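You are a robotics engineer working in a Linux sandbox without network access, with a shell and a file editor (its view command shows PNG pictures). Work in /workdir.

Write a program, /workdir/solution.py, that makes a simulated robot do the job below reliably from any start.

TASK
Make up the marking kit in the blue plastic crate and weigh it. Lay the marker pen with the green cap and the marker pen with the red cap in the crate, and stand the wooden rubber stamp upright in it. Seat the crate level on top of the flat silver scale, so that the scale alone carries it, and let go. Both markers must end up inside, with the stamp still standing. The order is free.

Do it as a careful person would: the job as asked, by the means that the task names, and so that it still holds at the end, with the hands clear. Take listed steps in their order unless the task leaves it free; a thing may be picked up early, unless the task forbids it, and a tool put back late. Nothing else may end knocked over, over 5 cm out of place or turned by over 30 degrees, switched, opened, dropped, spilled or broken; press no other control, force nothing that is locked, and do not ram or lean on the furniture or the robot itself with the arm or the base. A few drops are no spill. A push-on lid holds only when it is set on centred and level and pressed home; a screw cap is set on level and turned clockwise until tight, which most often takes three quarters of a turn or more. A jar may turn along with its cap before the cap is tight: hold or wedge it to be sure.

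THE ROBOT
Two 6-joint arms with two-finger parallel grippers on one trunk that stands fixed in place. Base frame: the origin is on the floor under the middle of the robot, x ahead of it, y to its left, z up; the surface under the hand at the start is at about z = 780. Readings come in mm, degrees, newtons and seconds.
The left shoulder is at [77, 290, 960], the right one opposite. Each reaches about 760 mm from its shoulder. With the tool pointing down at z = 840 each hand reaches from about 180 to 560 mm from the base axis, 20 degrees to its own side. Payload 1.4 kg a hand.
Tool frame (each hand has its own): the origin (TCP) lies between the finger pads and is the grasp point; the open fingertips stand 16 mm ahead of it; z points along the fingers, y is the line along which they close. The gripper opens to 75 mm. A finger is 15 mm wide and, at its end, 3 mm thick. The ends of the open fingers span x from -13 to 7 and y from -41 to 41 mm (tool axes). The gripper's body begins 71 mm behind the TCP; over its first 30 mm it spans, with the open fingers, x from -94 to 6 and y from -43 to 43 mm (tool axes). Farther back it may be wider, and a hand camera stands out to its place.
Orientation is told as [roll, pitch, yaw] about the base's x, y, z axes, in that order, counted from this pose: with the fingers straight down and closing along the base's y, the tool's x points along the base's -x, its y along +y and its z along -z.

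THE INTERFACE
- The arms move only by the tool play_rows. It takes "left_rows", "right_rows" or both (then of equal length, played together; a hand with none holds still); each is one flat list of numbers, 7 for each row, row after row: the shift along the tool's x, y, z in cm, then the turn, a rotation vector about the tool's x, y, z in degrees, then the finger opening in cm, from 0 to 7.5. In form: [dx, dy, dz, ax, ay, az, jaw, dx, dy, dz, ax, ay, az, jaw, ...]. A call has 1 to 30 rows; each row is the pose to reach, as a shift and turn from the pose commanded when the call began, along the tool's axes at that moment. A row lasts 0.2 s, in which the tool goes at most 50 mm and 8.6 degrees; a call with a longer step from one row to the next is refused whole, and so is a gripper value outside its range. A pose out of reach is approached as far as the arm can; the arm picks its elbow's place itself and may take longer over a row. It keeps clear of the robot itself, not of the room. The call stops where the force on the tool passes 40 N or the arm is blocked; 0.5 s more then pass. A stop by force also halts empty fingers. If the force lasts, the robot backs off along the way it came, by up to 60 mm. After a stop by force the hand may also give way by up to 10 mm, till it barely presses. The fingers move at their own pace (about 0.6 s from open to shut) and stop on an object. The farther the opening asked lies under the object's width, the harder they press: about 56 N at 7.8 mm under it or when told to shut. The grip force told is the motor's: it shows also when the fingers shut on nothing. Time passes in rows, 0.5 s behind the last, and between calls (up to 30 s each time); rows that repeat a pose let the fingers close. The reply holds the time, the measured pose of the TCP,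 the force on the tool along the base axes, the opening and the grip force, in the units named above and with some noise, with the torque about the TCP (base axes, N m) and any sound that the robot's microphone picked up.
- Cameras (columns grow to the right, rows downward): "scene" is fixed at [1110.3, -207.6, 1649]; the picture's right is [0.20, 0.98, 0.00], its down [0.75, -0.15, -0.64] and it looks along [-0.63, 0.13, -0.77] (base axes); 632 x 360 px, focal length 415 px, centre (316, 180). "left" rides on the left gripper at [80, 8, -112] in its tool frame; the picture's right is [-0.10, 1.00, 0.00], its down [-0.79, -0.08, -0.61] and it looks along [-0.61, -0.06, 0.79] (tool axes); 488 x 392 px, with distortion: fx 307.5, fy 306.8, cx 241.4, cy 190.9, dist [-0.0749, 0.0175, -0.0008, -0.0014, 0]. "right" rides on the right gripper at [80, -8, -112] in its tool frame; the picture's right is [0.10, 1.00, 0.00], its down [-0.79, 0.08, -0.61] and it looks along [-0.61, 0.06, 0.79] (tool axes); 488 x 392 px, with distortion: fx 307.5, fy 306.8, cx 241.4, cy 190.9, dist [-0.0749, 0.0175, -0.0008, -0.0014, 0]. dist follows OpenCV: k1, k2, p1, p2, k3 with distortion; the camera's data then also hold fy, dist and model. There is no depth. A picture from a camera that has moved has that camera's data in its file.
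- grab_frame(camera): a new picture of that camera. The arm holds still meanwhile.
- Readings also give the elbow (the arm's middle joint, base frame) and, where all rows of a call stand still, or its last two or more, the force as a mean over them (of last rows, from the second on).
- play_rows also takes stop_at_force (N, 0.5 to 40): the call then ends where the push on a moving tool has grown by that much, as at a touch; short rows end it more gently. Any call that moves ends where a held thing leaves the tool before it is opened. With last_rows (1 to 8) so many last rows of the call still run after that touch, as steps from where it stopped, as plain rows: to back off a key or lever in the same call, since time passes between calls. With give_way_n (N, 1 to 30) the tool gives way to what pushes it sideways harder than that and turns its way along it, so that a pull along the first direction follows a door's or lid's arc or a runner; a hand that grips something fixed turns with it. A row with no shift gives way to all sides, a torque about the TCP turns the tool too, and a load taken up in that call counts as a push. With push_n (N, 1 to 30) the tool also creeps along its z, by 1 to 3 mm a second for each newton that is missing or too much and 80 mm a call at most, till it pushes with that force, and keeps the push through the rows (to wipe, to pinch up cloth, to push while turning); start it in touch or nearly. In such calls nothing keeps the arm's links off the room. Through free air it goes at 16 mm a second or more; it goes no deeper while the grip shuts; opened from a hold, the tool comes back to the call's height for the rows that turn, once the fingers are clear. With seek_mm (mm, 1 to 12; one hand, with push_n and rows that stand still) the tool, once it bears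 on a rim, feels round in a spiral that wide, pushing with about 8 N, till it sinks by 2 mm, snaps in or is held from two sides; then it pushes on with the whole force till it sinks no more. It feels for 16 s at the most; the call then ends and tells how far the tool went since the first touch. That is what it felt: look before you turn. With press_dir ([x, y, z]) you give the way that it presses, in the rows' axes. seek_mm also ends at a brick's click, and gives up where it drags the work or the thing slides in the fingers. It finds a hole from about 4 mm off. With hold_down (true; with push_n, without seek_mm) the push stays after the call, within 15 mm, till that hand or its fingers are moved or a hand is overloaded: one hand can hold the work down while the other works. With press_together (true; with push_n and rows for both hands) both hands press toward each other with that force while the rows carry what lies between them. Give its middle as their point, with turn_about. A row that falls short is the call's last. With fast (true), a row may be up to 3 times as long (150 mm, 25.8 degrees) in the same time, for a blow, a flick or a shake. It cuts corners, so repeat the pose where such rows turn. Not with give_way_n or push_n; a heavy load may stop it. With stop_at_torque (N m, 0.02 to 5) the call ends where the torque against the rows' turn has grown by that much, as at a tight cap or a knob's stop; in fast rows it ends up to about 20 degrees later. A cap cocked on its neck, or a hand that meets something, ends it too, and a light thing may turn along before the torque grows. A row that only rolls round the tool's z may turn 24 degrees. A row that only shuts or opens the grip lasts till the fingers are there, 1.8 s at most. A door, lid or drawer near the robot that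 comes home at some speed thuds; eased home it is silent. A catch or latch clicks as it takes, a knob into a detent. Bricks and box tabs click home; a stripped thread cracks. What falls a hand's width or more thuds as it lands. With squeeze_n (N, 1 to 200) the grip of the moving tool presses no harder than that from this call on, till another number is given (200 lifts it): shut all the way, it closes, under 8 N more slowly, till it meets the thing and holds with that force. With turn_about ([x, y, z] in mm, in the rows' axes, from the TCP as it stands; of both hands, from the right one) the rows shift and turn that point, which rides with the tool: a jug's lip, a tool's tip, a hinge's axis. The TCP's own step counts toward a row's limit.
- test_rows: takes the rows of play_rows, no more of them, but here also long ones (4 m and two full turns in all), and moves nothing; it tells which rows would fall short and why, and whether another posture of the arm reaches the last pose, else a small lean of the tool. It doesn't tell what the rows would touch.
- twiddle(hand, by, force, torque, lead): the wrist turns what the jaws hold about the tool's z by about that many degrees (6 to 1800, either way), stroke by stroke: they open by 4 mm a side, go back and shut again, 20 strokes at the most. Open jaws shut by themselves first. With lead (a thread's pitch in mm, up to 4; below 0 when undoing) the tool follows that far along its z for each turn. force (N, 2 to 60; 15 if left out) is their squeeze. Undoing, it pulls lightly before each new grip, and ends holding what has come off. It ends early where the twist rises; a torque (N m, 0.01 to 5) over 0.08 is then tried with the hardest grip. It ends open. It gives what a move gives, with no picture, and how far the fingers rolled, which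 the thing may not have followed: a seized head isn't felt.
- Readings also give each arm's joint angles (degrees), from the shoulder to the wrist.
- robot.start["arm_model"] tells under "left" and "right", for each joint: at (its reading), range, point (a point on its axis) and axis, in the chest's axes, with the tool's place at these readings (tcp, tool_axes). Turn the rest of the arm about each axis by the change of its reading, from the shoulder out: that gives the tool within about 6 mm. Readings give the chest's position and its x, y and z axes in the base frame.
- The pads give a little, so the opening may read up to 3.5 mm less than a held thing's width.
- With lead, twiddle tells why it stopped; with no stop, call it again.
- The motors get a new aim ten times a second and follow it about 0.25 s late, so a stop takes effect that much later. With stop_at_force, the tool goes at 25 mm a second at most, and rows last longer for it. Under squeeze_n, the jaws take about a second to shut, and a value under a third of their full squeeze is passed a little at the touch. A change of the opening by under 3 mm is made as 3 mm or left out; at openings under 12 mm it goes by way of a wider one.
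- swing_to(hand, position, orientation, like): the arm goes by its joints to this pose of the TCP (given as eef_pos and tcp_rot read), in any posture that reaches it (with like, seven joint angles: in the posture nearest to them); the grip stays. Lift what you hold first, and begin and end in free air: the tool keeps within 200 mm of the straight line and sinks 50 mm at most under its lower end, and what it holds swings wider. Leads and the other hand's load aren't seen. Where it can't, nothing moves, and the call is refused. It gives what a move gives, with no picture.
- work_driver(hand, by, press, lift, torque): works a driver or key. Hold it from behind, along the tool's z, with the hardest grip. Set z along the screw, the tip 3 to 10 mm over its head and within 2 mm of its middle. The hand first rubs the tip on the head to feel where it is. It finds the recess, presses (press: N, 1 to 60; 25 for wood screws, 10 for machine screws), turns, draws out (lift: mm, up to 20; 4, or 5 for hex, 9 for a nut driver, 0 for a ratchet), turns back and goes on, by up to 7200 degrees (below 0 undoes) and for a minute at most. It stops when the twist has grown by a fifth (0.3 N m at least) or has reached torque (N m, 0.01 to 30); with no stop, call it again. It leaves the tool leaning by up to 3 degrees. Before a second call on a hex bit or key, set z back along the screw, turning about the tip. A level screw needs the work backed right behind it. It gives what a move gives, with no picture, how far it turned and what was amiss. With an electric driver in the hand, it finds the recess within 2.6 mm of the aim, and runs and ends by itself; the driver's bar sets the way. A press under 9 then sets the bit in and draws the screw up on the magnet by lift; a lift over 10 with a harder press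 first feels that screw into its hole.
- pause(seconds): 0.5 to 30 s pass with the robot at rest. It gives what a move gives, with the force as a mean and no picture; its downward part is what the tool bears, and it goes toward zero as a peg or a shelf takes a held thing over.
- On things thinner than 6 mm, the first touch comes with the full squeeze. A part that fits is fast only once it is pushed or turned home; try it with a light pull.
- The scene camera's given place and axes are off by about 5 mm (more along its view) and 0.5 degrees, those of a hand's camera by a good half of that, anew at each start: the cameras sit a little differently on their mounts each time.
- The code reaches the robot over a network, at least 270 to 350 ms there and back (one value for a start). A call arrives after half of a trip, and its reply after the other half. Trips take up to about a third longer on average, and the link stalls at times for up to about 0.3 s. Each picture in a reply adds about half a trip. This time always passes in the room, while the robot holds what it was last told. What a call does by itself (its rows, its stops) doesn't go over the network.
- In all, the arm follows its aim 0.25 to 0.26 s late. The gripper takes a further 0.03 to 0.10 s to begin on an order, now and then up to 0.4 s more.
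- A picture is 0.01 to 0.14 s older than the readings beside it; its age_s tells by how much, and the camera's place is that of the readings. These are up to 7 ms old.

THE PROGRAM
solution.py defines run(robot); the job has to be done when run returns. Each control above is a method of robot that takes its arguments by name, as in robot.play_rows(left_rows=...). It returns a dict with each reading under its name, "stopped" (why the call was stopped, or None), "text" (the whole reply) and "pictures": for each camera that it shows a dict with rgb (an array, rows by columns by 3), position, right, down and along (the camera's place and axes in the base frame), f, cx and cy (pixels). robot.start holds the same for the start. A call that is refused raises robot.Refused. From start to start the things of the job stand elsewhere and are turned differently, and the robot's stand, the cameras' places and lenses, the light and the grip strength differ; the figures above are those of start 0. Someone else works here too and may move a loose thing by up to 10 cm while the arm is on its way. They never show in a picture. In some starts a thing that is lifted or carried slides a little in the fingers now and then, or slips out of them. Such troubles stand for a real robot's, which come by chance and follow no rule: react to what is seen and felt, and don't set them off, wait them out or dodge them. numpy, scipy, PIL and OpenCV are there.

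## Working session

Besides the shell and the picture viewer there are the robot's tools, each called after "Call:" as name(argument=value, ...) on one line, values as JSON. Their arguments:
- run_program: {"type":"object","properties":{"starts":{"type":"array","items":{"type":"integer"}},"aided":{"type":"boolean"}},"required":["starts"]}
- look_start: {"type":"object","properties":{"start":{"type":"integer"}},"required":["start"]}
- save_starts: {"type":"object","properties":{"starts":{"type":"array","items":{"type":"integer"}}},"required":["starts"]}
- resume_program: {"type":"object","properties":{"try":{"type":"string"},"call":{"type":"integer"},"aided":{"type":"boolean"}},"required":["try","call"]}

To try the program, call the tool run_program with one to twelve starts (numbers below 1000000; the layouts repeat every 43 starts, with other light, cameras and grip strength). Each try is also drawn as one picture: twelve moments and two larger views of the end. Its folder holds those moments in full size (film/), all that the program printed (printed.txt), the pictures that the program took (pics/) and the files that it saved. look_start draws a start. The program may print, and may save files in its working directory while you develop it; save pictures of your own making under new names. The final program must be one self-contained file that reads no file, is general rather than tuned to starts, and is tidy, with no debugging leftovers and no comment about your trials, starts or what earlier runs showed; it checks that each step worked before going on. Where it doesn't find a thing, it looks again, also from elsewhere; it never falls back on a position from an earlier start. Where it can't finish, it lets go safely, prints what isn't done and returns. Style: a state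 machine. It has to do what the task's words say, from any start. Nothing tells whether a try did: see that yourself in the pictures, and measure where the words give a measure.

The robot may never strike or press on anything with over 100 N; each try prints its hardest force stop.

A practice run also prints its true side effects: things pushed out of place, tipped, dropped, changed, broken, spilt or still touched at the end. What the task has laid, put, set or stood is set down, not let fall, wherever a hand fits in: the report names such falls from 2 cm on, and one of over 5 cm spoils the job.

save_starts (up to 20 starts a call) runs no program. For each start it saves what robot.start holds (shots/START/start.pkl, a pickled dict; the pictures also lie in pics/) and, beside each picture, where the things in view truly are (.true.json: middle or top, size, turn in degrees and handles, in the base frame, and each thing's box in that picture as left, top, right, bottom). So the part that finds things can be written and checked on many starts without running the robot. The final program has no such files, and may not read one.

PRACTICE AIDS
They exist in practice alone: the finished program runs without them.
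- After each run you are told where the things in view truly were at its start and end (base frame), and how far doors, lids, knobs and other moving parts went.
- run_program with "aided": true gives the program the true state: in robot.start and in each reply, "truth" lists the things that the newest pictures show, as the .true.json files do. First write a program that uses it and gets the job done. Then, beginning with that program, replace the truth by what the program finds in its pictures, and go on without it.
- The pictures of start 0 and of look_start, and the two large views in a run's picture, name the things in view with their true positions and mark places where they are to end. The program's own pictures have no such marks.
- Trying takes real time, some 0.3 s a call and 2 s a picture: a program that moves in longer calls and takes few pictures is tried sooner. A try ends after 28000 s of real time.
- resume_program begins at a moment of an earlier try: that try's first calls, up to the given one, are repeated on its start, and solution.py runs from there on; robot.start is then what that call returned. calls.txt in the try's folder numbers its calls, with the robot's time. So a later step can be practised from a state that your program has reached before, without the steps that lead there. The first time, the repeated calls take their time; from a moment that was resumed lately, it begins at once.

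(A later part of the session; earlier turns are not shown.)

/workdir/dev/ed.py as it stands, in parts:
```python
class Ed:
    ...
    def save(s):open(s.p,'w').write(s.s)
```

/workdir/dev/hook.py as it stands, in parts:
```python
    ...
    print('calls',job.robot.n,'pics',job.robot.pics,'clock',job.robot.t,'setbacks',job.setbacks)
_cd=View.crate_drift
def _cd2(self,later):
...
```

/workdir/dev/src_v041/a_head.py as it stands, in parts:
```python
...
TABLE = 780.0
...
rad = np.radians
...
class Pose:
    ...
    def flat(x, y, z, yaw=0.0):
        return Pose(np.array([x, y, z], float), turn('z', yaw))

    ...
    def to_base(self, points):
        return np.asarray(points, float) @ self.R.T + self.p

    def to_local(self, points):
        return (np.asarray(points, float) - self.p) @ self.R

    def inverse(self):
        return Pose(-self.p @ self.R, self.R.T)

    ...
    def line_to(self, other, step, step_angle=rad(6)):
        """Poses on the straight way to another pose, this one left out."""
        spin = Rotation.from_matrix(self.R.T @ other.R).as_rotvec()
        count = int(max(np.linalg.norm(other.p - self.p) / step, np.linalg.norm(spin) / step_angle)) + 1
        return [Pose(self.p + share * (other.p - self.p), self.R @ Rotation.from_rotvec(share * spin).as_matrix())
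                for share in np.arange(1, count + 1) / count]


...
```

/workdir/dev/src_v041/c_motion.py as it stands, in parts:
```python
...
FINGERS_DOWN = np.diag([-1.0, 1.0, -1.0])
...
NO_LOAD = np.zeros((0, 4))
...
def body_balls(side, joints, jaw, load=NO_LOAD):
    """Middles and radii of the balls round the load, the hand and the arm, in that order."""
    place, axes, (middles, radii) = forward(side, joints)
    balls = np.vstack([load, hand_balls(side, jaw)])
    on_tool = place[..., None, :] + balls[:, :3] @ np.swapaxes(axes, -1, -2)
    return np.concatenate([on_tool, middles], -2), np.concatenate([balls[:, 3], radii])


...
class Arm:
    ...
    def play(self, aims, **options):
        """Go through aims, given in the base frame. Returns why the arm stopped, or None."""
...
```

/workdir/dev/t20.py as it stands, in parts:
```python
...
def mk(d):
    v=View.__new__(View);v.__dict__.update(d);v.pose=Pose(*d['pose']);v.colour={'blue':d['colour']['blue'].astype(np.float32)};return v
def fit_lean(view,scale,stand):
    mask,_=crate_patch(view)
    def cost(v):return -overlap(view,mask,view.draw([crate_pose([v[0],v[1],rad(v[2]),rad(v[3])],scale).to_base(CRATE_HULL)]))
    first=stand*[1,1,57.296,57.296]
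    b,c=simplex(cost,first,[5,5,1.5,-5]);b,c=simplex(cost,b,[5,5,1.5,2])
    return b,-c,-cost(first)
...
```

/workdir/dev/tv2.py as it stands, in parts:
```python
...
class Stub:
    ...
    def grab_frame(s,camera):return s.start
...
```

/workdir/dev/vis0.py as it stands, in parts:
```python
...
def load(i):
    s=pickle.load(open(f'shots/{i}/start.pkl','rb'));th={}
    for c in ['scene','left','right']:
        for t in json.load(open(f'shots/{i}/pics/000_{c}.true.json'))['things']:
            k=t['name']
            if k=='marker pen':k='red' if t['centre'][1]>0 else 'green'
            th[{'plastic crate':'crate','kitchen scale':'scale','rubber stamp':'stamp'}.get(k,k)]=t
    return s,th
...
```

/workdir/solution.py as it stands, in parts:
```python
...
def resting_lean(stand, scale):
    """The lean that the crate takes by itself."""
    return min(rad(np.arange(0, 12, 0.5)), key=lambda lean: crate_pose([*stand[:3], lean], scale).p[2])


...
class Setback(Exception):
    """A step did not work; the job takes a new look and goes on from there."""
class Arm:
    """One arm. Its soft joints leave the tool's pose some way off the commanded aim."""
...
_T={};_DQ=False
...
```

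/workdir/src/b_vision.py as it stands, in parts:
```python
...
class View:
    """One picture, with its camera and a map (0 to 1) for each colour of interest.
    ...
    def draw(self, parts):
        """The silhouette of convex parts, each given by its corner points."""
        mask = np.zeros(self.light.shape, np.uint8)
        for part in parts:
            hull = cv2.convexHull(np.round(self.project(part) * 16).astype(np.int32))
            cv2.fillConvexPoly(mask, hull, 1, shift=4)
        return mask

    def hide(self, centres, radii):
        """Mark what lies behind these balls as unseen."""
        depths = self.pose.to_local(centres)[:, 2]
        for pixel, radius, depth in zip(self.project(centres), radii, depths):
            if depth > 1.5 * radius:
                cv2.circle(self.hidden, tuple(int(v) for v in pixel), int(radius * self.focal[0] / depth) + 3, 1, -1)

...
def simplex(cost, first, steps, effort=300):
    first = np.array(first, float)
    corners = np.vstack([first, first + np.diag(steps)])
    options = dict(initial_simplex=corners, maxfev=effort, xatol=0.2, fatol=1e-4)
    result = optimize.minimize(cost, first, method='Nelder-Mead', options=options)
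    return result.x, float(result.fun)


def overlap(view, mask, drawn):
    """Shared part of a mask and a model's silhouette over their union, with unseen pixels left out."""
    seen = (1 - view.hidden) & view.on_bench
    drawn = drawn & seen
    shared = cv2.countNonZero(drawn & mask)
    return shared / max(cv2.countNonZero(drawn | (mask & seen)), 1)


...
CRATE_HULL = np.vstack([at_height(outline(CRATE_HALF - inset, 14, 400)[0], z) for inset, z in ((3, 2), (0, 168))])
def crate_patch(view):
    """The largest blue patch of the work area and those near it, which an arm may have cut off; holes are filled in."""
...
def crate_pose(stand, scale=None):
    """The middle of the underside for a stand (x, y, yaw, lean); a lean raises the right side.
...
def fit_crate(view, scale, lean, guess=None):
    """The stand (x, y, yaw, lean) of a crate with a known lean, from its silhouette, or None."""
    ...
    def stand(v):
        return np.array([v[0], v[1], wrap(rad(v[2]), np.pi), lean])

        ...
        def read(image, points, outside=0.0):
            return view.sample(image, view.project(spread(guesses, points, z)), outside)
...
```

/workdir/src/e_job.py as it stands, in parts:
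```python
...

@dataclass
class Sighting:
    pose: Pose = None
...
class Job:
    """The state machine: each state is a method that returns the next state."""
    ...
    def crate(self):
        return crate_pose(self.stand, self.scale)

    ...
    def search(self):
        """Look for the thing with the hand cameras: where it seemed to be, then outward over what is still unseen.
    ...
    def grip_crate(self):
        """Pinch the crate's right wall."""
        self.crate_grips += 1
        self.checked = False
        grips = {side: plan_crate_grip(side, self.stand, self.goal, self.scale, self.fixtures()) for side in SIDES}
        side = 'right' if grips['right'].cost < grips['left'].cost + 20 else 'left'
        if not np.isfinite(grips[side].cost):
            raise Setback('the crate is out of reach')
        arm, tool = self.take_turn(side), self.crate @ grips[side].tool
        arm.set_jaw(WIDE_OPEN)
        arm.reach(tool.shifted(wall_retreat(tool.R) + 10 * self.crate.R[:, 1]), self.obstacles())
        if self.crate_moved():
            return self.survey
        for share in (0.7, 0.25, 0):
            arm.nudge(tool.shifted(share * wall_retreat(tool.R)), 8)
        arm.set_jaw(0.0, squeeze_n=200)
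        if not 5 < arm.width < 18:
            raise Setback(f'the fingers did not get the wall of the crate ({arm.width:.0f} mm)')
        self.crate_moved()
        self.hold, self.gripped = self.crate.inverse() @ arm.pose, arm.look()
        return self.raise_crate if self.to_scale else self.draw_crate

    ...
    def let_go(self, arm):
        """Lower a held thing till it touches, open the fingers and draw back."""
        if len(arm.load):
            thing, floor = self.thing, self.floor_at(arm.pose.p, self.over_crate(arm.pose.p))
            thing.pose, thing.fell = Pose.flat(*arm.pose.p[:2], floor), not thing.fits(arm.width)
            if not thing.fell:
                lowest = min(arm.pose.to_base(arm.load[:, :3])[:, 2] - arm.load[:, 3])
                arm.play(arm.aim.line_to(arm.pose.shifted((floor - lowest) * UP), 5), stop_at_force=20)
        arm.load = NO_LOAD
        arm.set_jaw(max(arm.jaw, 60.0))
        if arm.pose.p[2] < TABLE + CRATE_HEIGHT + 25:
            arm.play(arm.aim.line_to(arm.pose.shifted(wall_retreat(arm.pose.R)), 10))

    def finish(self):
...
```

Call:
run_program(starts=[7035,7036,7037,7038,7039,7040,7041,7042], aided=true)

```text
start 7035: the program ran to its end; ended at 253 s after 126 calls; force stops 0; side effects: none; picture: runs/050_start7035/film.png
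truly, at the start (base frame, mm): marker pen middle [386.0, -251.0, 789.0], turned -96.0 degrees; route crate top [575.0, 41.0, 792.0], turned -172.0 degrees; marker pen middle [600.0, 245.0, 789.0], turned 0.0 degrees; rubber stamp middle [415.0, 352.0, 819.0], turned -153.0 degrees; plastic crate middle [575.0, 41.0, 865.0], turned -172.0 degrees; kitchen scale middle [593.0, -290.0, 789.0], turned 74.0 degrees
truly, at the end (base frame, mm): marker pen middle [611.0, -223.0, 818.0], turned 136.0 degrees; route crate top [597.0, -263.0, 810.0], turned 178.0 degrees; marker pen middle [502.0, -292.0, 819.0], turned -95.0 degrees; rubber stamp middle [638.0, -196.0, 849.0], turned 174.0 degrees; plastic crate middle [597.0, -263.0, 883.0], turned 178.0 degrees; kitchen scale middle [593.0, -290.0, 789.0], turned 74.0 degrees
truly, parts that move: kitchen scale tare button slides from 0 (shut) to 2 (open) mm: -0 at the start, -0 to 2 on the way, 2 at the end; print key slides from 0 (shut) to 3 (open) mm: -0 at the start, -0 to -0 on the way, -0 at the end; printer lid turns from 0 (shut) to 105 (open) degrees: -0 at the start, -0 to -0 on the way, -0 at the end
Done: the packed crate is seated on the scale.
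calls 126 pics 39 clock 252.6 setbacks 0

start 7036: the program ran to its end; ended at 489 s after 212 calls; force stops 0; side effects: none; picture: runs/050_start7036/film.png
truly, at the start (base frame, mm): marker pen middle [388.0, -412.0, 789.0], turned -106.0 degrees; route crate top [591.0, -59.0, 792.0], turned 1.0 degrees; marker pen middle [661.0, 180.0, 789.0], turned -138.0 degrees; rubber stamp middle [457.0, 159.0, 819.0], turned 46.0 degrees; plastic crate middle [591.0, -59.0, 865.0], turned 1.0 degrees; kitchen scale middle [639.0, -377.0, 789.0], turned -104.0 degrees; kitchen scale tare button middle [535.0, -421.0, 799.0], slid to -0.0 (shut 0.0, open 2.0)
truly, at the end (base frame, mm): marker pen middle [614.0, -350.0, 818.0], turned 136.0 degrees; route crate top [632.0, -365.0, 810.0], turned -1.0 degrees; marker pen middle [499.0, -354.0, 820.0], turned 107.0 degrees; rubber stamp middle [627.0, -304.0, 849.0], turned -151.0 degrees; plastic crate middle [632.0, -365.0, 883.0], turned -1.0 degrees; kitchen scale middle [639.0, -377.0, 789.0], turned -104.0 degrees
truly, parts that move: kitchen scale tare button slides from 0 (shut) to 2 (open) mm: -0 at the start, -0 to -0 on the way, -0 at the end; printer lid turns from 0 (shut) to 105 (open) degrees: -0 at the start, -0 to -0 on the way, -0 at the end; print key slides from 0 (shut) to 3 (open) mm: -0 at the start, -0 to -0 on the way, -0 at the end
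Setback in pick: the fingers did not get the red marker (0 mm)
Setback in set_down: the left arm was stopped: stopped in row 3 (left hand): the held thing left the tool; the commanded pose is now the measured one
Done: the packed crate is seated on the scale.
calls 212 pics 54 clock 488.2 setbacks 2

start 7037: the program ran to its end; ended at 383 s after 175 calls; force stops 0; side effects: none; picture: runs/050_start7037/film.png
truly, at the start (base frame, mm): marker pen middle [376.0, -243.0, 789.0], turned -159.0 degrees; route crate top [617.0, 71.0, 792.0], turned 7.0 degrees; marker pen middle [731.0, 357.0, 789.0], turned -132.0 degrees; rubber stamp middle [475.0, 350.0, 819.0], turned 122.0 degrees; plastic crate middle [617.0, 71.0, 865.0], turned 7.0 degrees; kitchen scale middle [610.0, -250.0, 789.0], turned 179.0 degrees; kitchen scale tare button middle [543.0, -159.0, 799.0], slid to -0.0 (shut 0.0, open 2.0)
truly, at the end (base frame, mm): marker pen middle [648.0, -134.0, 818.0], turned -3.0 degrees; route crate top [605.0, -228.0, 810.0], turned -2.0 degrees; marker pen middle [480.0, -256.0, 820.0], turned 91.0 degrees; rubber stamp middle [643.0, -111.0, 849.0], turned 178.0 degrees; plastic crate middle [605.0, -228.0, 883.0], turned -2.0 degrees; kitchen scale middle [610.0, -250.0, 789.0], turned 179.0 degrees
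truly, parts that move: kitchen scale tare button slides from 0 (shut) to 2 (open) mm: -0 at the start, -0 to -0 on the way, -0 at the end; print key slides from 0 (shut) to 3 (open) mm: -0 at the start, -0 to -0 on the way, -0 at the end; printer lid turns from 0 (shut) to 105 (open) degrees: -0 at the start, -0 to -0 on the way, -0 at the end
Setback in carry: the left arm was stopped: stopped in row 4 (left hand): the held thing left the tool; the commanded pose is now the measured one
Done: the packed crate is seated on the scale.
calls 175 pics 50 clock 382.8 setbacks 1

start 7038: the program ran to its end; ended at 478 s after 219 calls; force stops 0; side effects: none; picture: runs/050_start7038/film.png
truly, at the start (base frame, mm): marker pen middle [333.0, -212.0, 789.0], turned 102.0 degrees; route crate top [951.0, 298.0, 793.0], turned 132.0 degrees; marker pen middle [550.0, 375.0, 789.0], turned 0.0 degrees; rubber stamp middle [401.0, 460.0, 819.0], turned 12.0 degrees; plastic crate middle [952.0, 298.0, 866.0], turned 132.0 degrees; kitchen scale middle [510.0, -125.0, 789.0], turned 90.0 degrees; kitchen scale tare button middle [600.0, -57.0, 799.0], slid to -0.0 (shut 0.0, open 2.0)
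truly, at the end (base frame, mm): marker pen middle [486.0, 19.0, 818.0], turned 180.0 degrees; route crate top [514.0, -107.0, 810.0], turned 179.0 degrees; marker pen middle [386.0, -137.0, 819.0], turned -91.0 degrees; rubber stamp middle [563.0, -71.0, 849.0], turned 45.0 degrees; plastic crate middle [514.0, -107.0, 883.0], turned 179.0 degrees; kitchen scale middle [510.0, -125.0, 789.0], turned 90.0 degrees
truly, parts that move: kitchen scale tare button slides from 0 (shut) to 2 (open) mm: -0 at the start, -0 to -0 on the way, -0 at the end; print key slides from 0 (shut) to 3 (open) mm: -0 at the start, -0 to -0 on the way, -0 at the end; printer lid turns from 0 (shut) to 105 (open) degrees: -0 at the start, -0 to -0 on the way, -0 at the end
Done: the packed crate is seated on the scale.
calls 219 pics 59 clock 477.7 setbacks 0

start 7039: the program ran to its end; ended at 410 s after 204 calls; force stops 0; side effects: none; picture: runs/050_start7039/film.png
truly, at the start (base frame, mm): marker pen middle [342.0, -416.0, 789.0], turned 116.0 degrees; route crate top [568.0, -100.0, 792.0], turned 0.0 degrees; marker pen middle [621.0, 137.0, 789.0], turned 62.0 degrees; rubber stamp middle [460.0, 109.0, 819.0], turned -130.0 degrees; plastic crate middle [568.0, -100.0, 865.0], turned 0.0 degrees; kitchen scale middle [642.0, -390.0, 789.0], turned 99.0 degrees
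truly, at the end (base frame, mm): marker pen middle [756.0, -260.0, 820.0], turned -8.0 degrees; route crate top [636.0, -374.0, 810.0], turned -3.0 degrees; marker pen middle [536.0, -346.0, 819.0], turned -123.0 degrees; rubber stamp middle [641.0, -269.0, 849.0], turned 26.0 degrees; plastic crate middle [635.0, -374.0, 883.0], turned -3.0 degrees; kitchen scale middle [642.0, -390.0, 789.0], turned 99.0 degrees
truly, parts that move: kitchen scale tare button slides from 0 (shut) to 2 (open) mm: -0 at the start, -0 to -0 on the way, -0 at the end
Setback in set_down: the right arm was stopped: stopped in row 3 (right hand): the held thing left the tool; the commanded pose is now the measured one
Setback in pick: the fingers did not get the red marker (0 mm)
Done: the packed crate is seated on the scale.
calls 204 pics 55 clock 409.8 setbacks 2

start 7040: the program ran to its end; ended at 625 s after 273 calls; force stops 0; side effects: none; picture: runs/050_start7040/film.png
truly, at the start (base frame, mm): marker pen middle [414.0, -276.0, 789.0], turned -111.0 degrees; route crate top [740.0, -66.0, 792.0], turned -180.0 degrees; marker pen middle [792.0, 249.0, 789.0], turned 143.0 degrees; rubber stamp middle [525.0, 228.0, 819.0], turned -147.0 degrees; plastic crate middle [740.0, -66.0, 865.0], turned -180.0 degrees; kitchen scale middle [707.0, -361.0, 789.0], turned -180.0 degrees; kitchen scale tare button middle [638.0, -271.0, 799.0], slid to -0.0 (shut 0.0, open 2.0)
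truly, at the end (base frame, mm): marker pen middle [669.0, -264.0, 818.0], turned -144.0 degrees; route crate top [683.0, -334.0, 810.0], turned 177.0 degrees; marker pen middle [552.0, -374.0, 820.0], turned 85.0 degrees; rubber stamp middle [671.0, -215.0, 849.0], turned -3.0 degrees; plastic crate middle [683.0, -334.0, 883.0], turned 177.0 degrees; kitchen scale middle [707.0, -361.0, 789.0], turned -180.0 degrees
truly, parts that move: kitchen scale tare button slides from 0 (shut) to 2 (open) mm: -0 at the start, -0 to 2 on the way, 2 at the end; print key slides from 0 (shut) to 3 (open) mm: -0 at the start, -0 to -0 on the way, -0 at the end; printer lid turns from 0 (shut) to 105 (open) degrees: -0 at the start, -0 to -0 on the way, -0 at the end
Setback in carry: the left arm was stopped: stopped in row 6 (left hand): the held thing left the tool; the commanded pose is now the measured one
Done: the packed crate is seated on the scale.
calls 273 pics 74 clock 624.4 setbacks 1

start 7041: the program ran to its end; ended at 289 s after 149 calls; force stops 0; side effects: none; picture: runs/050_start7041/film.png
truly, at the start (base frame, mm): marker pen middle [381.0, -358.0, 789.0], turned -58.0 degrees; route crate top [660.0, -31.0, 792.0], turned -4.0 degrees; marker pen middle [675.0, 251.0, 789.0], turned -105.0 degrees; rubber stamp middle [404.0, 222.0, 819.0], turned -43.0 degrees; plastic crate middle [660.0, -31.0, 865.0], turned -4.0 degrees; kitchen scale middle [683.0, -354.0, 789.0], turned 101.0 degrees
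truly, at the end (base frame, mm): marker pen middle [698.0, -316.0, 818.0], turned 146.0 degrees; route crate top [668.0, -334.0, 810.0], turned -4.0 degrees; marker pen middle [578.0, -331.0, 819.0], turned 56.0 degrees; rubber stamp middle [741.0, -296.0, 849.0], turned 12.0 degrees; plastic crate middle [668.0, -334.0, 883.0], turned -4.0 degrees; kitchen scale middle [683.0, -354.0, 789.0], turned 101.0 degrees
truly, parts that move: kitchen scale tare button slides from 0 (shut) to 2 (open) mm: -0 at the start, -0 to -0 on the way, -0 at the end; print key slides from 0 (shut) to 3 (open) mm: -0 at the start, -0 to -0 on the way, -0 at the end; printer lid turns from 0 (shut) to 105 (open) degrees: -0 at the start, -0 to -0 on the way, -0 at the end
Done: the packed crate is seated on the scale.
calls 149 pics 47 clock 288.2 setbacks 0

start 7042: the program ran to its end; ended at 251 s after 124 calls; force stops 0; side effects: none; picture: runs/050_start7042/film.png
truly, at the start (base frame, mm): marker pen middle [354.0, -177.0, 789.0], turned 62.0 degrees; route crate top [510.0, 57.0, 792.0], turned 0.0 degrees; marker pen middle [652.0, 305.0, 789.0], turned -41.0 degrees; rubber stamp middle [436.0, 396.0, 819.0], turned 34.0 degrees; plastic crate middle [510.0, 57.0, 865.0], turned 0.0 degrees; kitchen scale middle [551.0, -248.0, 789.0], turned 4.0 degrees; kitchen scale tare button middle [625.0, -334.0, 799.0], slid to -0.0 (shut 0.0, open 2.0); wrapped parcel middle [665.0, -473.0, 812.0], turned -89.0 degrees
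truly, at the end (base frame, mm): marker pen middle [567.0, -177.0, 818.0], turned -47.0 degrees; route crate top [551.0, -208.0, 810.0], turned 0.0 degrees; marker pen middle [458.0, -264.0, 820.0], turned -124.0 degrees; rubber stamp middle [622.0, -150.0, 849.0], turned 21.0 degrees; plastic crate middle [551.0, -208.0, 883.0], turned 0.0 degrees; kitchen scale middle [551.0, -248.0, 789.0], turned 4.0 degrees
truly, parts that move: kitchen scale tare button slides from 0 (shut) to 2 (open) mm: -0 at the start, -0 to 2 on the way, 2 at the end; print key slides from 0 (shut) to 3 (open) mm: -0 at the start, -0 to -0 on the way, -0 at the end; printer lid turns from 0 (shut) to 105 (open) degrees: -0 at the start, -0 to -0 on the way, -0 at the end
Done: the packed crate is seated on the scale.
calls 124 pics 38 clock 250.1 setbacks 0
```

```bash
cd /workdir; for d in runs/050*; do echo -n "${d: -4}: "; awk '/^raise_crate/{p=1} p&&/crate \[.*scale/{for(i=1;i<=NF;i++)if($i=="tilt")t=$(i+1)} /drift/{printf "%s(tilt %s) ",$2,t}' $d/log.txt; echo; done; for n in 7036 7039; do grep -B7 -A12 "!! Setback('the .* arm was stopped" runs/050_start$n/log.txt | grep -vE "pic |fit_plate|nudge" | cut -c1-150; echo; done
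```

```text
7035: 17.5(tilt 12) 31.7(tilt 10) 50.5(tilt 12) 61.2(tilt 12) 64.3(tilt 8) 
7036: 5.4(tilt 12) 14.6(tilt 10) 16.6(tilt 11) 20.7(tilt 11) 18.9(tilt 11) 
7037: 7.4(tilt 12) 13.2(tilt 11) 27.5(tilt 12) 61.1(tilt 12) 54.6(tilt 10) 
7038: 13.2(tilt 12) 13.8(tilt 12) 12.1(tilt 12) 14.0(tilt 12) 15.2(tilt 10) 
7039: 7.0(tilt 12) 51.1(tilt 12) 55.9(tilt 11) 70.7(tilt 10) 79.9(tilt 10) 
7040: 10.4(tilt 12) 18.2(tilt 12) 31.4(tilt 12) 36.0(tilt 12) 42.8(tilt 12) 45.8(tilt 8) 
7041: 14.9(tilt 13) 19.8(tilt 13) 53.8(tilt 11) 68.1(tilt 11) 48.3(tilt 11) 61.0(tilt 8) 
7042: 2.0(tilt 11) 2.7(tilt 9) 4.1(tilt 11) 6.2(tilt 11) 
   held: model [17 0 2] true [28 -1 36] tilt 122
   #139 l n=13 at [374 -84 856] off [5 -6 9] [-2 -1 0] F [-6 7 -0] w 14.8
set_down #139 t=353 
   plan cost 1.6 tilt 17 at [-100 -3 21]
   #140 STOPPED stopped in row 3 (left hand): the held thing left the tool; the commanded pose is now the measured one
   #140 SHORT stopped in row 3 (left hand) the held thing left the tool; the commanded pose is now the measured one
   #140 l n=4 at [368 -75 830] off [3 -3 18] [-1 -1 0] F [-1 0 0] w 0.8
   !! Setback('the left arm was stopped: stopped in row 3 (left hand): the held thing left the tool; the commanded pose is now the measured one')
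recover #140 t=355 
   #141 l n=2 at [368 -75 830] off [0 0 -0] [0 0 0] F [-0 1 -0] w 59.8
   #142 l n=7 at [360 -67 889] off [-1 2 -10] [1 1 -0] F [-3 5 -3] w 59.8
survey #142 t=359 
   #144 l n=37 at [213 428 1065] off [-1 -1 1] [0 0 0] F [1 0 3] w 59.8
   crate [465.7 -61.6 0.5 0.0] err [-10 -6 0] 0.5 tilt 0
   spot red 0.92 [354 -63 801] yaw 119 up 1.0 IN err [-15 0] -0 | true [369 -63 802] tilt 72
choose #146 t=369 
choose_thing #146 t=369 

   held: model [-2 -0 7] true [5 21 31] tilt 20
   #46 r n=6 at [420 -117 849] off [-2 0 1] [1 0 -0] F [-1 -2 0] w 14.1
set_down #46 t=90 
   plan cost 0.4 tilt 0 at [1 -20 21]
   #47 STOPPED stopped in row 3 (right hand): the held thing left the tool; the commanded pose is now the measured one
   #47 SHORT stopped in row 3 (right hand) the held thing left the tool; the commanded pose is now the measured one
   #47 r n=3 at [426 -117 831] off [3 1 10] [1 -1 -0] F [-0 1 0] w 0.0
   !! Setback('the right arm was stopped: stopped in row 3 (right hand): the held thing left the tool; the commanded pose is now the measured one')
recover #47 t=92 
   #48 r n=2 at [426 -116 831] off [0 0 0] [0 0 0] F [1 0 0] w 59.4
   #49 r n=8 at [424 -118 892] off [-1 -2 -8] [-1 1 0] F [0 -0 -2] w 59.4
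survey #49 t=96 
   #51 r n=32 at [217 -431 1063] off [3 -2 -1] [0 -0 1] F [-0 -1 0] w 59.4
   crate [419.8 -96.1 -1.8 0.0] err [-0 1 0] -0.8 tilt 0
   spot green 0.45 [384 -104 801] yaw 136 up 1.0 IN err [-27 33] 4 | true [411 -137 800] tilt 54
   spot red 0.90 [624 141 789] yaw 60 up 1.0 err [3 4] -2 | true [621 137 789] tilt 0
   spot stamp 0.62 [448 144 796] yaw -5 up 0.0 err [-16 -4] -55 | true [460 109 819] tilt 0
```

```bash
cd /workdir; cat > dev/t22.py <<'E'
import glob,os,re,sys
def held(d):
    files=sorted(f for f in glob.glob(d+'/pics/*.png') if not os.path.basename(f).startswith('000'))
    k=-1;out=[];ref=None;state=''
    for l in open(d+'/log.txt'):
        if re.match('[a-z]',l):state=l.split()[0]
        if ' pic ' in l:
            k+=1
            if state=='grip_crate' and 'scene' not in files[k]:ref=files[k];out=[ref]
        if ' drift' in l:out.append(files[k])
    return out
if __name__=='__main__':
    from PIL import Image
    M=Image.new('RGB',(6*300,4*241))
    for r,n in enumerate((7035,7037,7039,7041)):
        for c,f in enumerate(held(f'runs/050_start{n}')[:6]):M.paste(Image.open(f).resize((300,241),Image.LANCZOS),(c*300,r*241))
    M.save('dev/v.png')
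E
python dev/t22.py
```

```text
(no output)
```

View /workdir/dev/v.png

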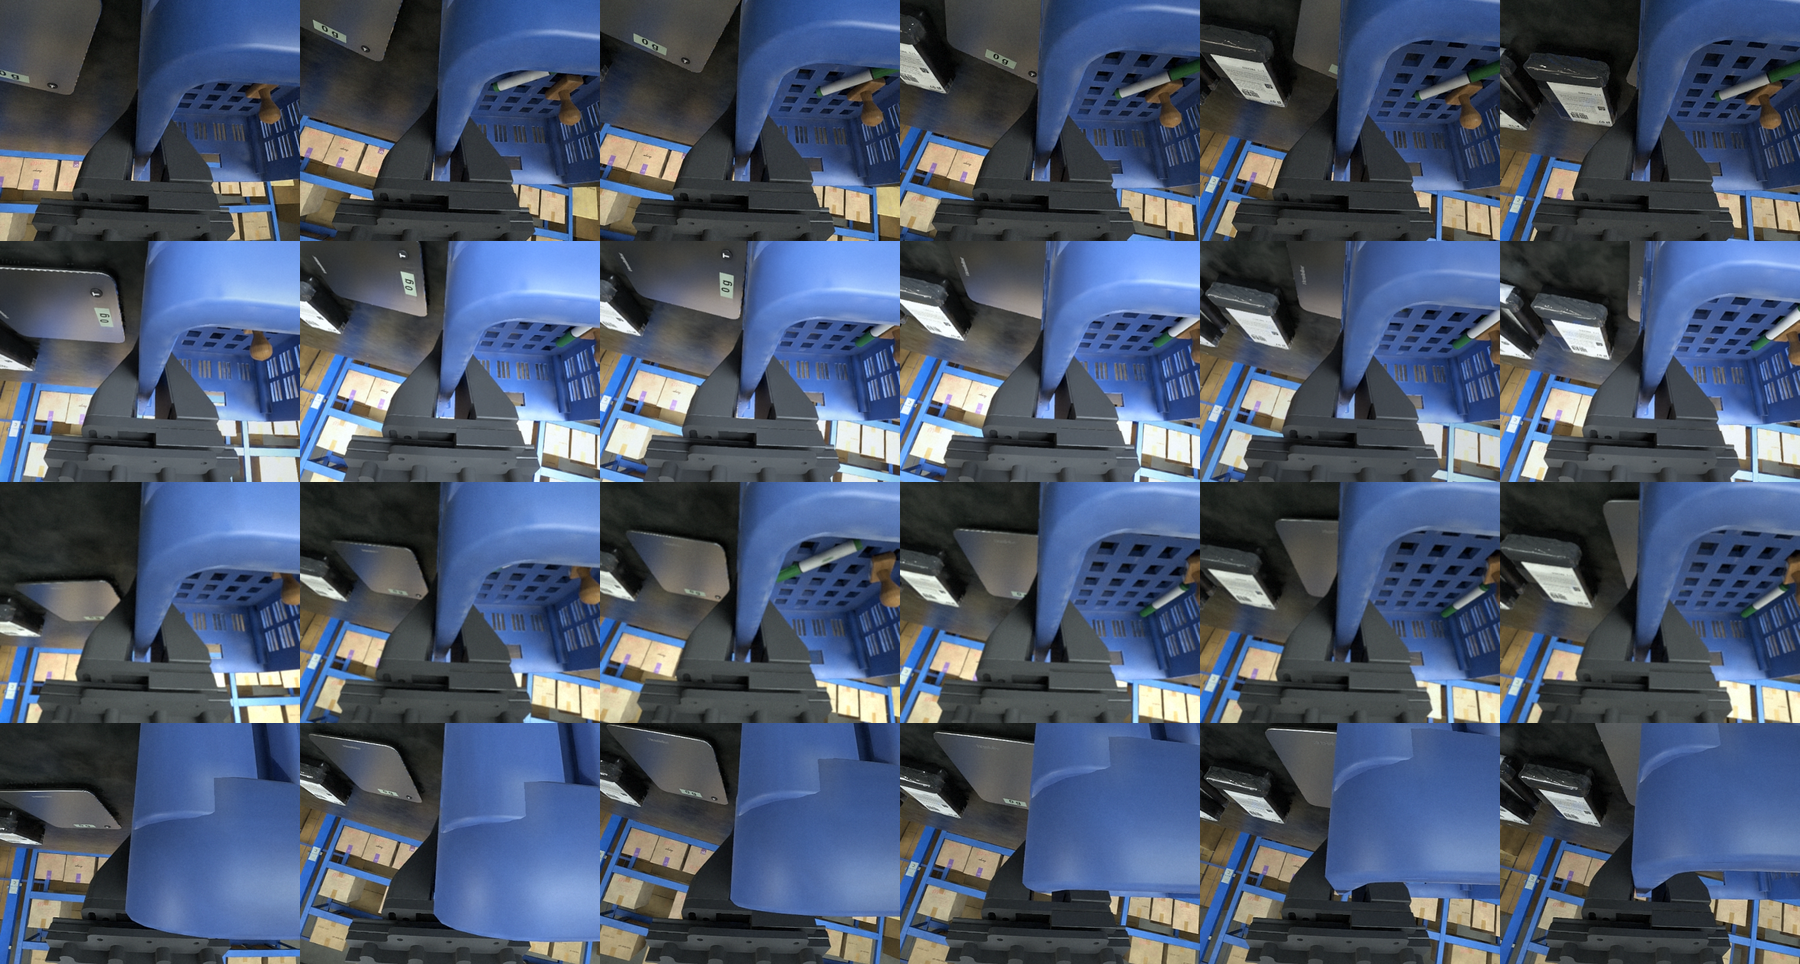

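```bash
cd /workdir; cp dev/src_v041/b_vision.py dev/src_v041/e_job.py src/; python - <<'E'
p='/workdir/dev/hook.py';s=open(p).read();open(p,'w').write(s[:s.index('_cd=View.crate_drift')])
E
cat > dev/t23.py <<'E'
import sys
exec(open('dev/t20.py').read().split("def fit_lean")[0])
W=float(os.environ.get('W',0.003))
def run1(d):
    out=[]
    for h in pickle.load(open(d+'/held.pkl','rb')):
        if h['stand'][3]==0 and not out:continue
        v=mk(h['view']);scale=Pose(*h['scale']);tool=h['tool'][0];hold=h['hold'][0]
        mask,_=crate_patch(v);st=fit_crate(v,scale,rad(13),h['before'])
        def cost(q):
            pose=crate_pose([q[0],q[1],rad(q[2]),rad(q[3])],scale)
            off=pose.to_local(tool)-hold
            return W*(off[1]/5)**2-overlap(v,mask,v.draw([pose.to_base(CRATE_HULL)]))
        b,c=simplex(cost,st*[1,1,57.296,57.296],[5,5,1.5,-5]);b,c=simplex(cost,b,[5,5,1.5,2])
        out.append((d[-4:],np.degrees(h['stand'][3]),h['true'].get('tilt') or 0,b[3]))
    return out
if __name__=='__main__':
    R=Pool(2).map(run1,sys.argv[1:])
    for o in R:print(o[0][0],' '.join('%d/%.1f'%(r[2],r[3]) for r in o))
    e=np.array([r[3]-r[2] for o in R for r in o]);print('err',e.mean().round(1),e.std().round(1),e.min().round(1),e.max().round(1))
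E
python dev/t23.py runs/046*; W=0.015 python dev/t23.py runs/046* | tail -1;  W=0.001 python dev/t23.py runs/046* | tail -1
```

```text
7023 11/12.4 12/12.2 12/12.1 13/14.1 12/12.7 9/10.6 8/11.5 5/8.6 3/5.5 0/3.4
7024 10/12.8 10/12.6 11/13.4 11/13.1 11/12.2 12/14.6 8/10.9 6/12.1 3/11.6 0/0.2
7025 10/14.0 11/14.6 11/14.7 11/15.6 10/14.8 10/5.0 7/6.6 6/7.3 3/4.4 2/3.4 1/3.0 0/2.2
7026 11/12.8 10/11.6 12/12.6 12/14.8 8/13.5 8/13.5 6/13.2 4/11.8 1/10.1
7027 11/11.0 12/12.9 11/10.2 12/11.8 12/12.1 9/10.0 7/7.8 4/5.2 1/2.4 1/1.8
7028 12/14.1 10/13.0 12/17.7 12/18.0 9/18.0 8/17.9 6/17.1 3/16.3 1/15.3
7029 11/14.6 11/14.7 12/13.3 12/10.6 12/11.0 11/12.0 10/9.1 8/8.0 6/7.0 4/3.6 2/1.5 1/-0.8
7030 12/14.3 12/14.1 12/13.9 13/13.3 13/13.0 12/11.9 9/8.4 6/6.6 3/2.1 0/-2.2 0/-3.2
7031 11/12.9 12/13.1 10/11.5 11/11.6 13/13.3 9/13.2 8/12.7 6/11.7 3/8.6 0/4.5
7032 12/12.9 10/9.8 12/11.7 12/12.2 9/4.0 8/4.7 6/3.3 4/1.9 1/-1.0 1/-1.2
7033 11/14.8 12/15.1 11/13.2 12/12.9 11/12.6 8/12.7 8/13.5 5/12.0 3/10.3 0/8.4
7034 10/12.2 11/12.8 12/13.0 12/12.8 12/13.1 13/13.6 8/11.8 7/8.3 4/7.4 1/7.4 1/-0.4
err 2.2 3.3 -5.0 14.3
err 2.0 4.1 -8.6 15.4
err 2.4 3.0 -4.8 14.4
```

```bash
cd /workdir; python - <<'E'
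import glob,re,collections,numpy as np
C=collections.Counter();odd=[];low=[];n=0
for d in sorted(glob.glob('runs/0[2-5]*')):
    try:L=open(d+'/log.txt').read().split('\n')
    except:continue
    state='';w0=None;tos=False;w=None;had=False
    for l in L:
        if re.match('[a-z]',l):
            state=l.split()[0]
            if state=='grip_crate':tos=False
            if state=='raise_crate':tos=True;w0=w;n+=1
        m=re.search(r' w ([\d.]+)$',l)
        if m:w=float(m[1])
        m=re.search(r'crate \[\S+ \S+ \S+ (\S+)\].* tilt (\d+) scale',l)
        if m and tos and state in('raise_crate','draw_crate'):
            C[round(w-w0,0)]+=1
            if abs(w-w0)>0.7 or float(m[1])-int(m[2])>4.5:odd.append((d[5:],state[:4],w0,w,m[1],m[2]))
print(n,C);print(odd)
E
cat > dev/t24.py <<'E'
exec(open('dev/t20.py').read().split("def run1")[0])
scale=Pose.flat(560,-312,TABLE,rad(90))
for f,p,r in (('129',[470.8,-126.2,978.8],[-10.7,-24.1,4.4]),('131',[484.7,-191.7,969.6],[-11.3,-23.0,4.9]),('133',[494.3,-244.5,973.3],[-5.9,-21.4,1.6])):
    v=View(pic(f'runs/041_start7010/pics/{f}_scene.png'))
    v.hide(*body_balls('right',inverse('right',np.array(p),Rotation.from_euler('xyz',r,degrees=True).as_matrix()@FINGERS_DOWN)[0],10))
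    st=fit_crate(v,scale,rad(13));print(f,fit_lean(v,scale,st))
E
python dev/t24.py
```

```text
153 Counter({-0.0: 965, -1.0: 65, 1.0: 3})
[('020_start13', 'draw', 10.7, 9.9, '11.0', '11'), ('020_start13', 'draw', 10.7, 9.9, '11.0', '11'), ('020_start13', 'draw', 10.7, 9.9, '8.5', '8'), ('020_start13', 'draw', 10.7, 9.9, '8.1', '8'), ('020_start28', 'draw', 10.7, 10.9, '11.0', '4'), ('020_start28', 'draw', 10.7, 10.5, '11.0', '6'), ('020_start28', 'draw', 10.7, 10.4, '9.5', '4'), ('020_start28', 'draw', 10.7, 10.4, '8.2', '2'), ('021_start28', 'draw', 10.7, 9.9, '9.0', '8'), ('021_start28', 'draw', 10.7, 9.9, '8.2', '7'), ('022_start16', 'rais', 10.0, 10.0, '8.9', '4'), ('022_start3', 'rais', 10.2, 9.9, '11.0', '0'), ('022_start3', 'rais', 10.2, 9.9, '11.0', '2'), ('022_start3', 'draw', 10.2, 9.9, '11.0', '2'), ('022_start3', 'draw', 10.2, 9.9, '11.0', '2'), ('023_start13', 'draw', 10.7, 9.9, '15.0', '14'), ('023_start13', 'draw', 10.7, 9.9, '15.0', '15'), ('023_start13', 'draw', 10.7, 9.9, '15.0', '14'), ('023_start13', 'draw', 10.7, 9.9, '10.8', '9'), ('023_start13', 'draw', 10.7, 9.9, '10.2', '9'), ('030_start30', 'rais', 9.8, 9.8, '10.0', '5'), ('032_start227', 'rais', 10.1, 11.3, '13.0', '6'), ('032_start227', 'rais', 10.1, 10.7, '13.0', '7'), ('032_start227', 'draw', 10.1, 10.7, '13.0', '5'), ('032_start227', 'draw', 10.1, 10.4, '13.0', '7'), ('032_start227', 'draw', 10.1, 10.4, '13.0', '8'), ('032_start227', 'draw', 10.1, 9.9, '9.5', '4'), ('032_start232', 'draw', 9.9, 9.6, '13.0', '5'), ('032_start232', 'draw', 9.9, 9.6, '12.9', '4'), ('032_start232', 'draw', 9.9, 9.6, '9.1', '0'), ('035_start314', 'draw', 10.6, 9.8, '13.0', '13'), ('035_start314', 'draw', 10.6, 9.8, '9.3', '8'), ('035_start314', 'draw', 10.6, 9.8, '9.1', '8'), ('042_start7021', 'draw', 10.0, 10.0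, '13.0', '8')]
129 (array([501.12958617, -21.94829874,   1.62239692,  14.64232571]), 0.9801338440170041, 0.9782388663967612)
131 (array([515.16370824, -71.00213603,   4.05290385,   8.48901919]), 0.9843310228943499, 0.9657635467980296)
133 (array([ 523.68195266, -118.42235888,    2.87410558,    4.58033034]), 0.9849129283364096, 0.9713980958400822)
```

```bash
cd /workdir; for d in 020_start28 022_start3 032_start227 032_start232 042_start7021; do echo -n "$d: "; grep -oE "tilt [0-9]+ scale \[[^]]*\]" runs/$d/log.txt | sed 's/tilt //;s/ scale//' | tr '\n' ' ' | cut -c1-330; echo; done; python - <<'E'
import glob,re,numpy as np
out=[]
for d in sorted(glob.glob('runs/0[2-5]*')):
    try:t=open(d+'/log.txt').read()
    except:continue
    s=np.array([[float(a),float(b)] for a,b in re.findall(r'tilt \S+ scale \[(\S+) (\S+)\]',t)])
    if len(s):out.append((int(np.linalg.norm(s-s[0],axis=1).max()),d[5:]))
print(len(out),sorted(out)[::-1][:12])
E
```

```text
020_start28: 0 [610 -250] 0 [610 -250] 10 [610 -250] 10 [610 -250] 9 [610 -250] 4 [610 -251] 6 [617 -276] 4 [617 -276] 2 [617 -276] 0 [617 -276] 

022_start3: 0 [671 -290] 0 [671 -290] 0 [671 -290] 2 [671 -290] 2 [671 -290] 2 [673 -299] 7 [680 -318] 9 [680 -318] 9 [680 -318] 9 [680 -318] 7 [680 -318] 6 [680 -318] 2 [680 -318] 0 [680 -318] 

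032_start227: 0 [666 -293] 0 [666 -293] 0 [666 -293] 6 [666 -293] 7 [666 -293] 5 [666 -293] 7 [666 -293] 8 [666 -293] 9 [666 -293] 4 [666 -293] 2 [666 -293] 0 [666 -293] 1 [666 -293] 

032_start232: 11 [515 -217] 11 [515 -217] 10 [515 -217] 5 [515 -217] 4 [515 -217] 0 [515 -217] 0 [515 -217] 

042_start7021: 0 [666 -293] 0 [666 -293] 0 [666 -293] 10 [666 -293] 8 [666 -293] 10 [666 -293] 12 [666 -293] 9 [666 -293] 9 [666 -293] 6 [666 -293] 3 [666 -293] 1 [666 -293] 0 [666 -293] 

146 [(29, '022_start3'), (26, '020_start28'), (0, '050_start7042'), (0, '050_start7041'), (0, '050_start7040'), (0, '050_start7039'), (0, '050_start7038'), (0, '050_start7037'), (0, '050_start7036'), (0, '050_start7035'), (0, '046_start7034'), (0, '046_start7033')]
```

```bash
cd /workdir; python - <<'E'
p='src/e_job.py';s=open(p).read()
assert s.count('not 5 < arm.width < 18')==2
s=s.replace('not 5 < arm.width < 18','not grips_wall(arm)')
s=s.replace('''@dataclass
class Sighting:''','''def grips_wall(arm):
    """Whether the fingers are shut on something as thick as a wall of the crate."""
    return arm.jaw == 0 and 5 < arm.width < 18


@dataclass
class Sighting:''')
s=s.replace('''        """Lower a held thing till it touches, open the fingers and draw back."""''','''        """Lower a held thing, or the tipped crate, till it rests; open the fingers and draw back."""''')
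s=s.replace('''stop_at_force=20)
        arm.load = NO_LOAD
''','''stop_at_force=20)
        elif grips_wall(arm) and self.stand[3] > 0:
            self.stand, tool = np.append(self.stand[:3], 0.0), self.crate.inverse() @ arm.pose
            arm.play(arm.aim.line_to(self.crate @ tool, 5))
        arm.load = NO_LOAD
''')
open(p,'w').write(s)
E
sed -n '/def let_go/,/def finish/p' src/e_job.py; grep -A22 "^draw_crate" runs/042_start7019/log.txt | tail -32 | grep -A3 -B8 "!!" | cut -c1-130
```

```text
    def let_go(self, arm):
        """Lower a held thing, or the tipped crate, till it rests; open the fingers and draw back."""
        if len(arm.load):
            thing, floor = self.thing, self.floor_at(arm.pose.p, self.over_crate(arm.pose.p))
            thing.pose, thing.fell = Pose.flat(*arm.pose.p[:2], floor), not thing.fits(arm.width)
            if not thing.fell:
                lowest = min(arm.pose.to_base(arm.load[:, :3])[:, 2] - arm.load[:, 3])
                arm.play(arm.aim.line_to(arm.pose.shifted((floor - lowest) * UP), 5), stop_at_force=20)
        elif grips_wall(arm) and self.stand[3] > 0:
            self.stand, tool = np.append(self.stand[:3], 0.0), self.crate.inverse() @ arm.pose
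            arm.play(arm.aim.line_to(self.crate @ tool, 5))
        arm.load = NO_LOAD
        arm.set_jaw(max(arm.jaw, 60.0))
        if arm.pose.p[2] < TABLE + CRATE_HEIGHT + 25:
            arm.play(arm.aim.line_to(arm.pose.shifted(wall_retreat(arm.pose.R)), 10))

    def finish(self):
   #151 r n=10 at [591 -295 983] off [-13 19 -29] [3 5 3] F [-13 1 -9] w 10.0
   #152 pic scene
   crate [692.4 -186.7 0.9 13.0] err [-1 -3 1] -0.1 tilt 12 scale [768 -288] stamp 12
   #153 r n=11 at [628 -356 978] off [-13 30 -31] [2 6 6] F [-13 4 -9] w 10.0
   #154 pic scene
   crate [722.4 -238.3 2.9 10.7] err [-1 -3 0] -0.1 tilt 10 scale [768 -288] stamp 10
   #155 SHORT right hand out of reach, approached as far as the arm can row 6 (row 6: the arm is stretched; short by 5.0 mm and 0.
   #155 r n=6 at [638 -396 967] off [-20 31 -44] [3 9 6] F [-0 2 -5] w 10.0
   !! Setback('the right arm was stopped: out of reach')
recover #155 t=354 
   #156 r n=2 at [653 -419 1000] off [15 -24 33] [-3 -7 -5] F [-1 0 -2] w 59.6
survey #156 t=356 
```

```bash
cd /workdir; python - <<'E'
p='src/e_job.py';s=open(p).read()
s=s.replace('''            self.stand, tool = np.append(self.stand[:3], 0.0), self.crate.inverse() @ arm.pose
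            arm.play(arm.aim.line_to(self.crate @ tool, 5))
''','''            tool = self.crate.inverse() @ arm.pose
            self.stand[3] = resting_lean(self.stand, self.scale)
            arm.play(arm.aim.line_to(self.crate @ tool, 5))
''')
open(p,'w').write(s)
E
dev/build.sh dev; cat >> solution.py <<'E'

_haul=Job.haul
_k=[]
def haul(self,stand,step):
    r=_haul(self,stand,step)
    if step==8 and self.to_scale:
        _k.append(1)
        if len(_k)==1+int(abs(self.scale.p[0]))%4:raise Setback('forced at stroke %d'%len(_k))
    return r
Job.haul=haul
_sj=Arm.set_jaw
def set_jaw(self,jaw,**o):
    if jaw==60:
        self.robot.grab_frame(camera='scene');print('before opening',_T['crate'].get('tilt'),end='; ')
    _sj(self,jaw,**o)
    if jaw==60:
        self.robot.grab_frame(camera='scene');print('after',_T['crate'].get('tilt'))
Arm.set_jaw=set_jaw
E
```

```text
1868 solution.py
```

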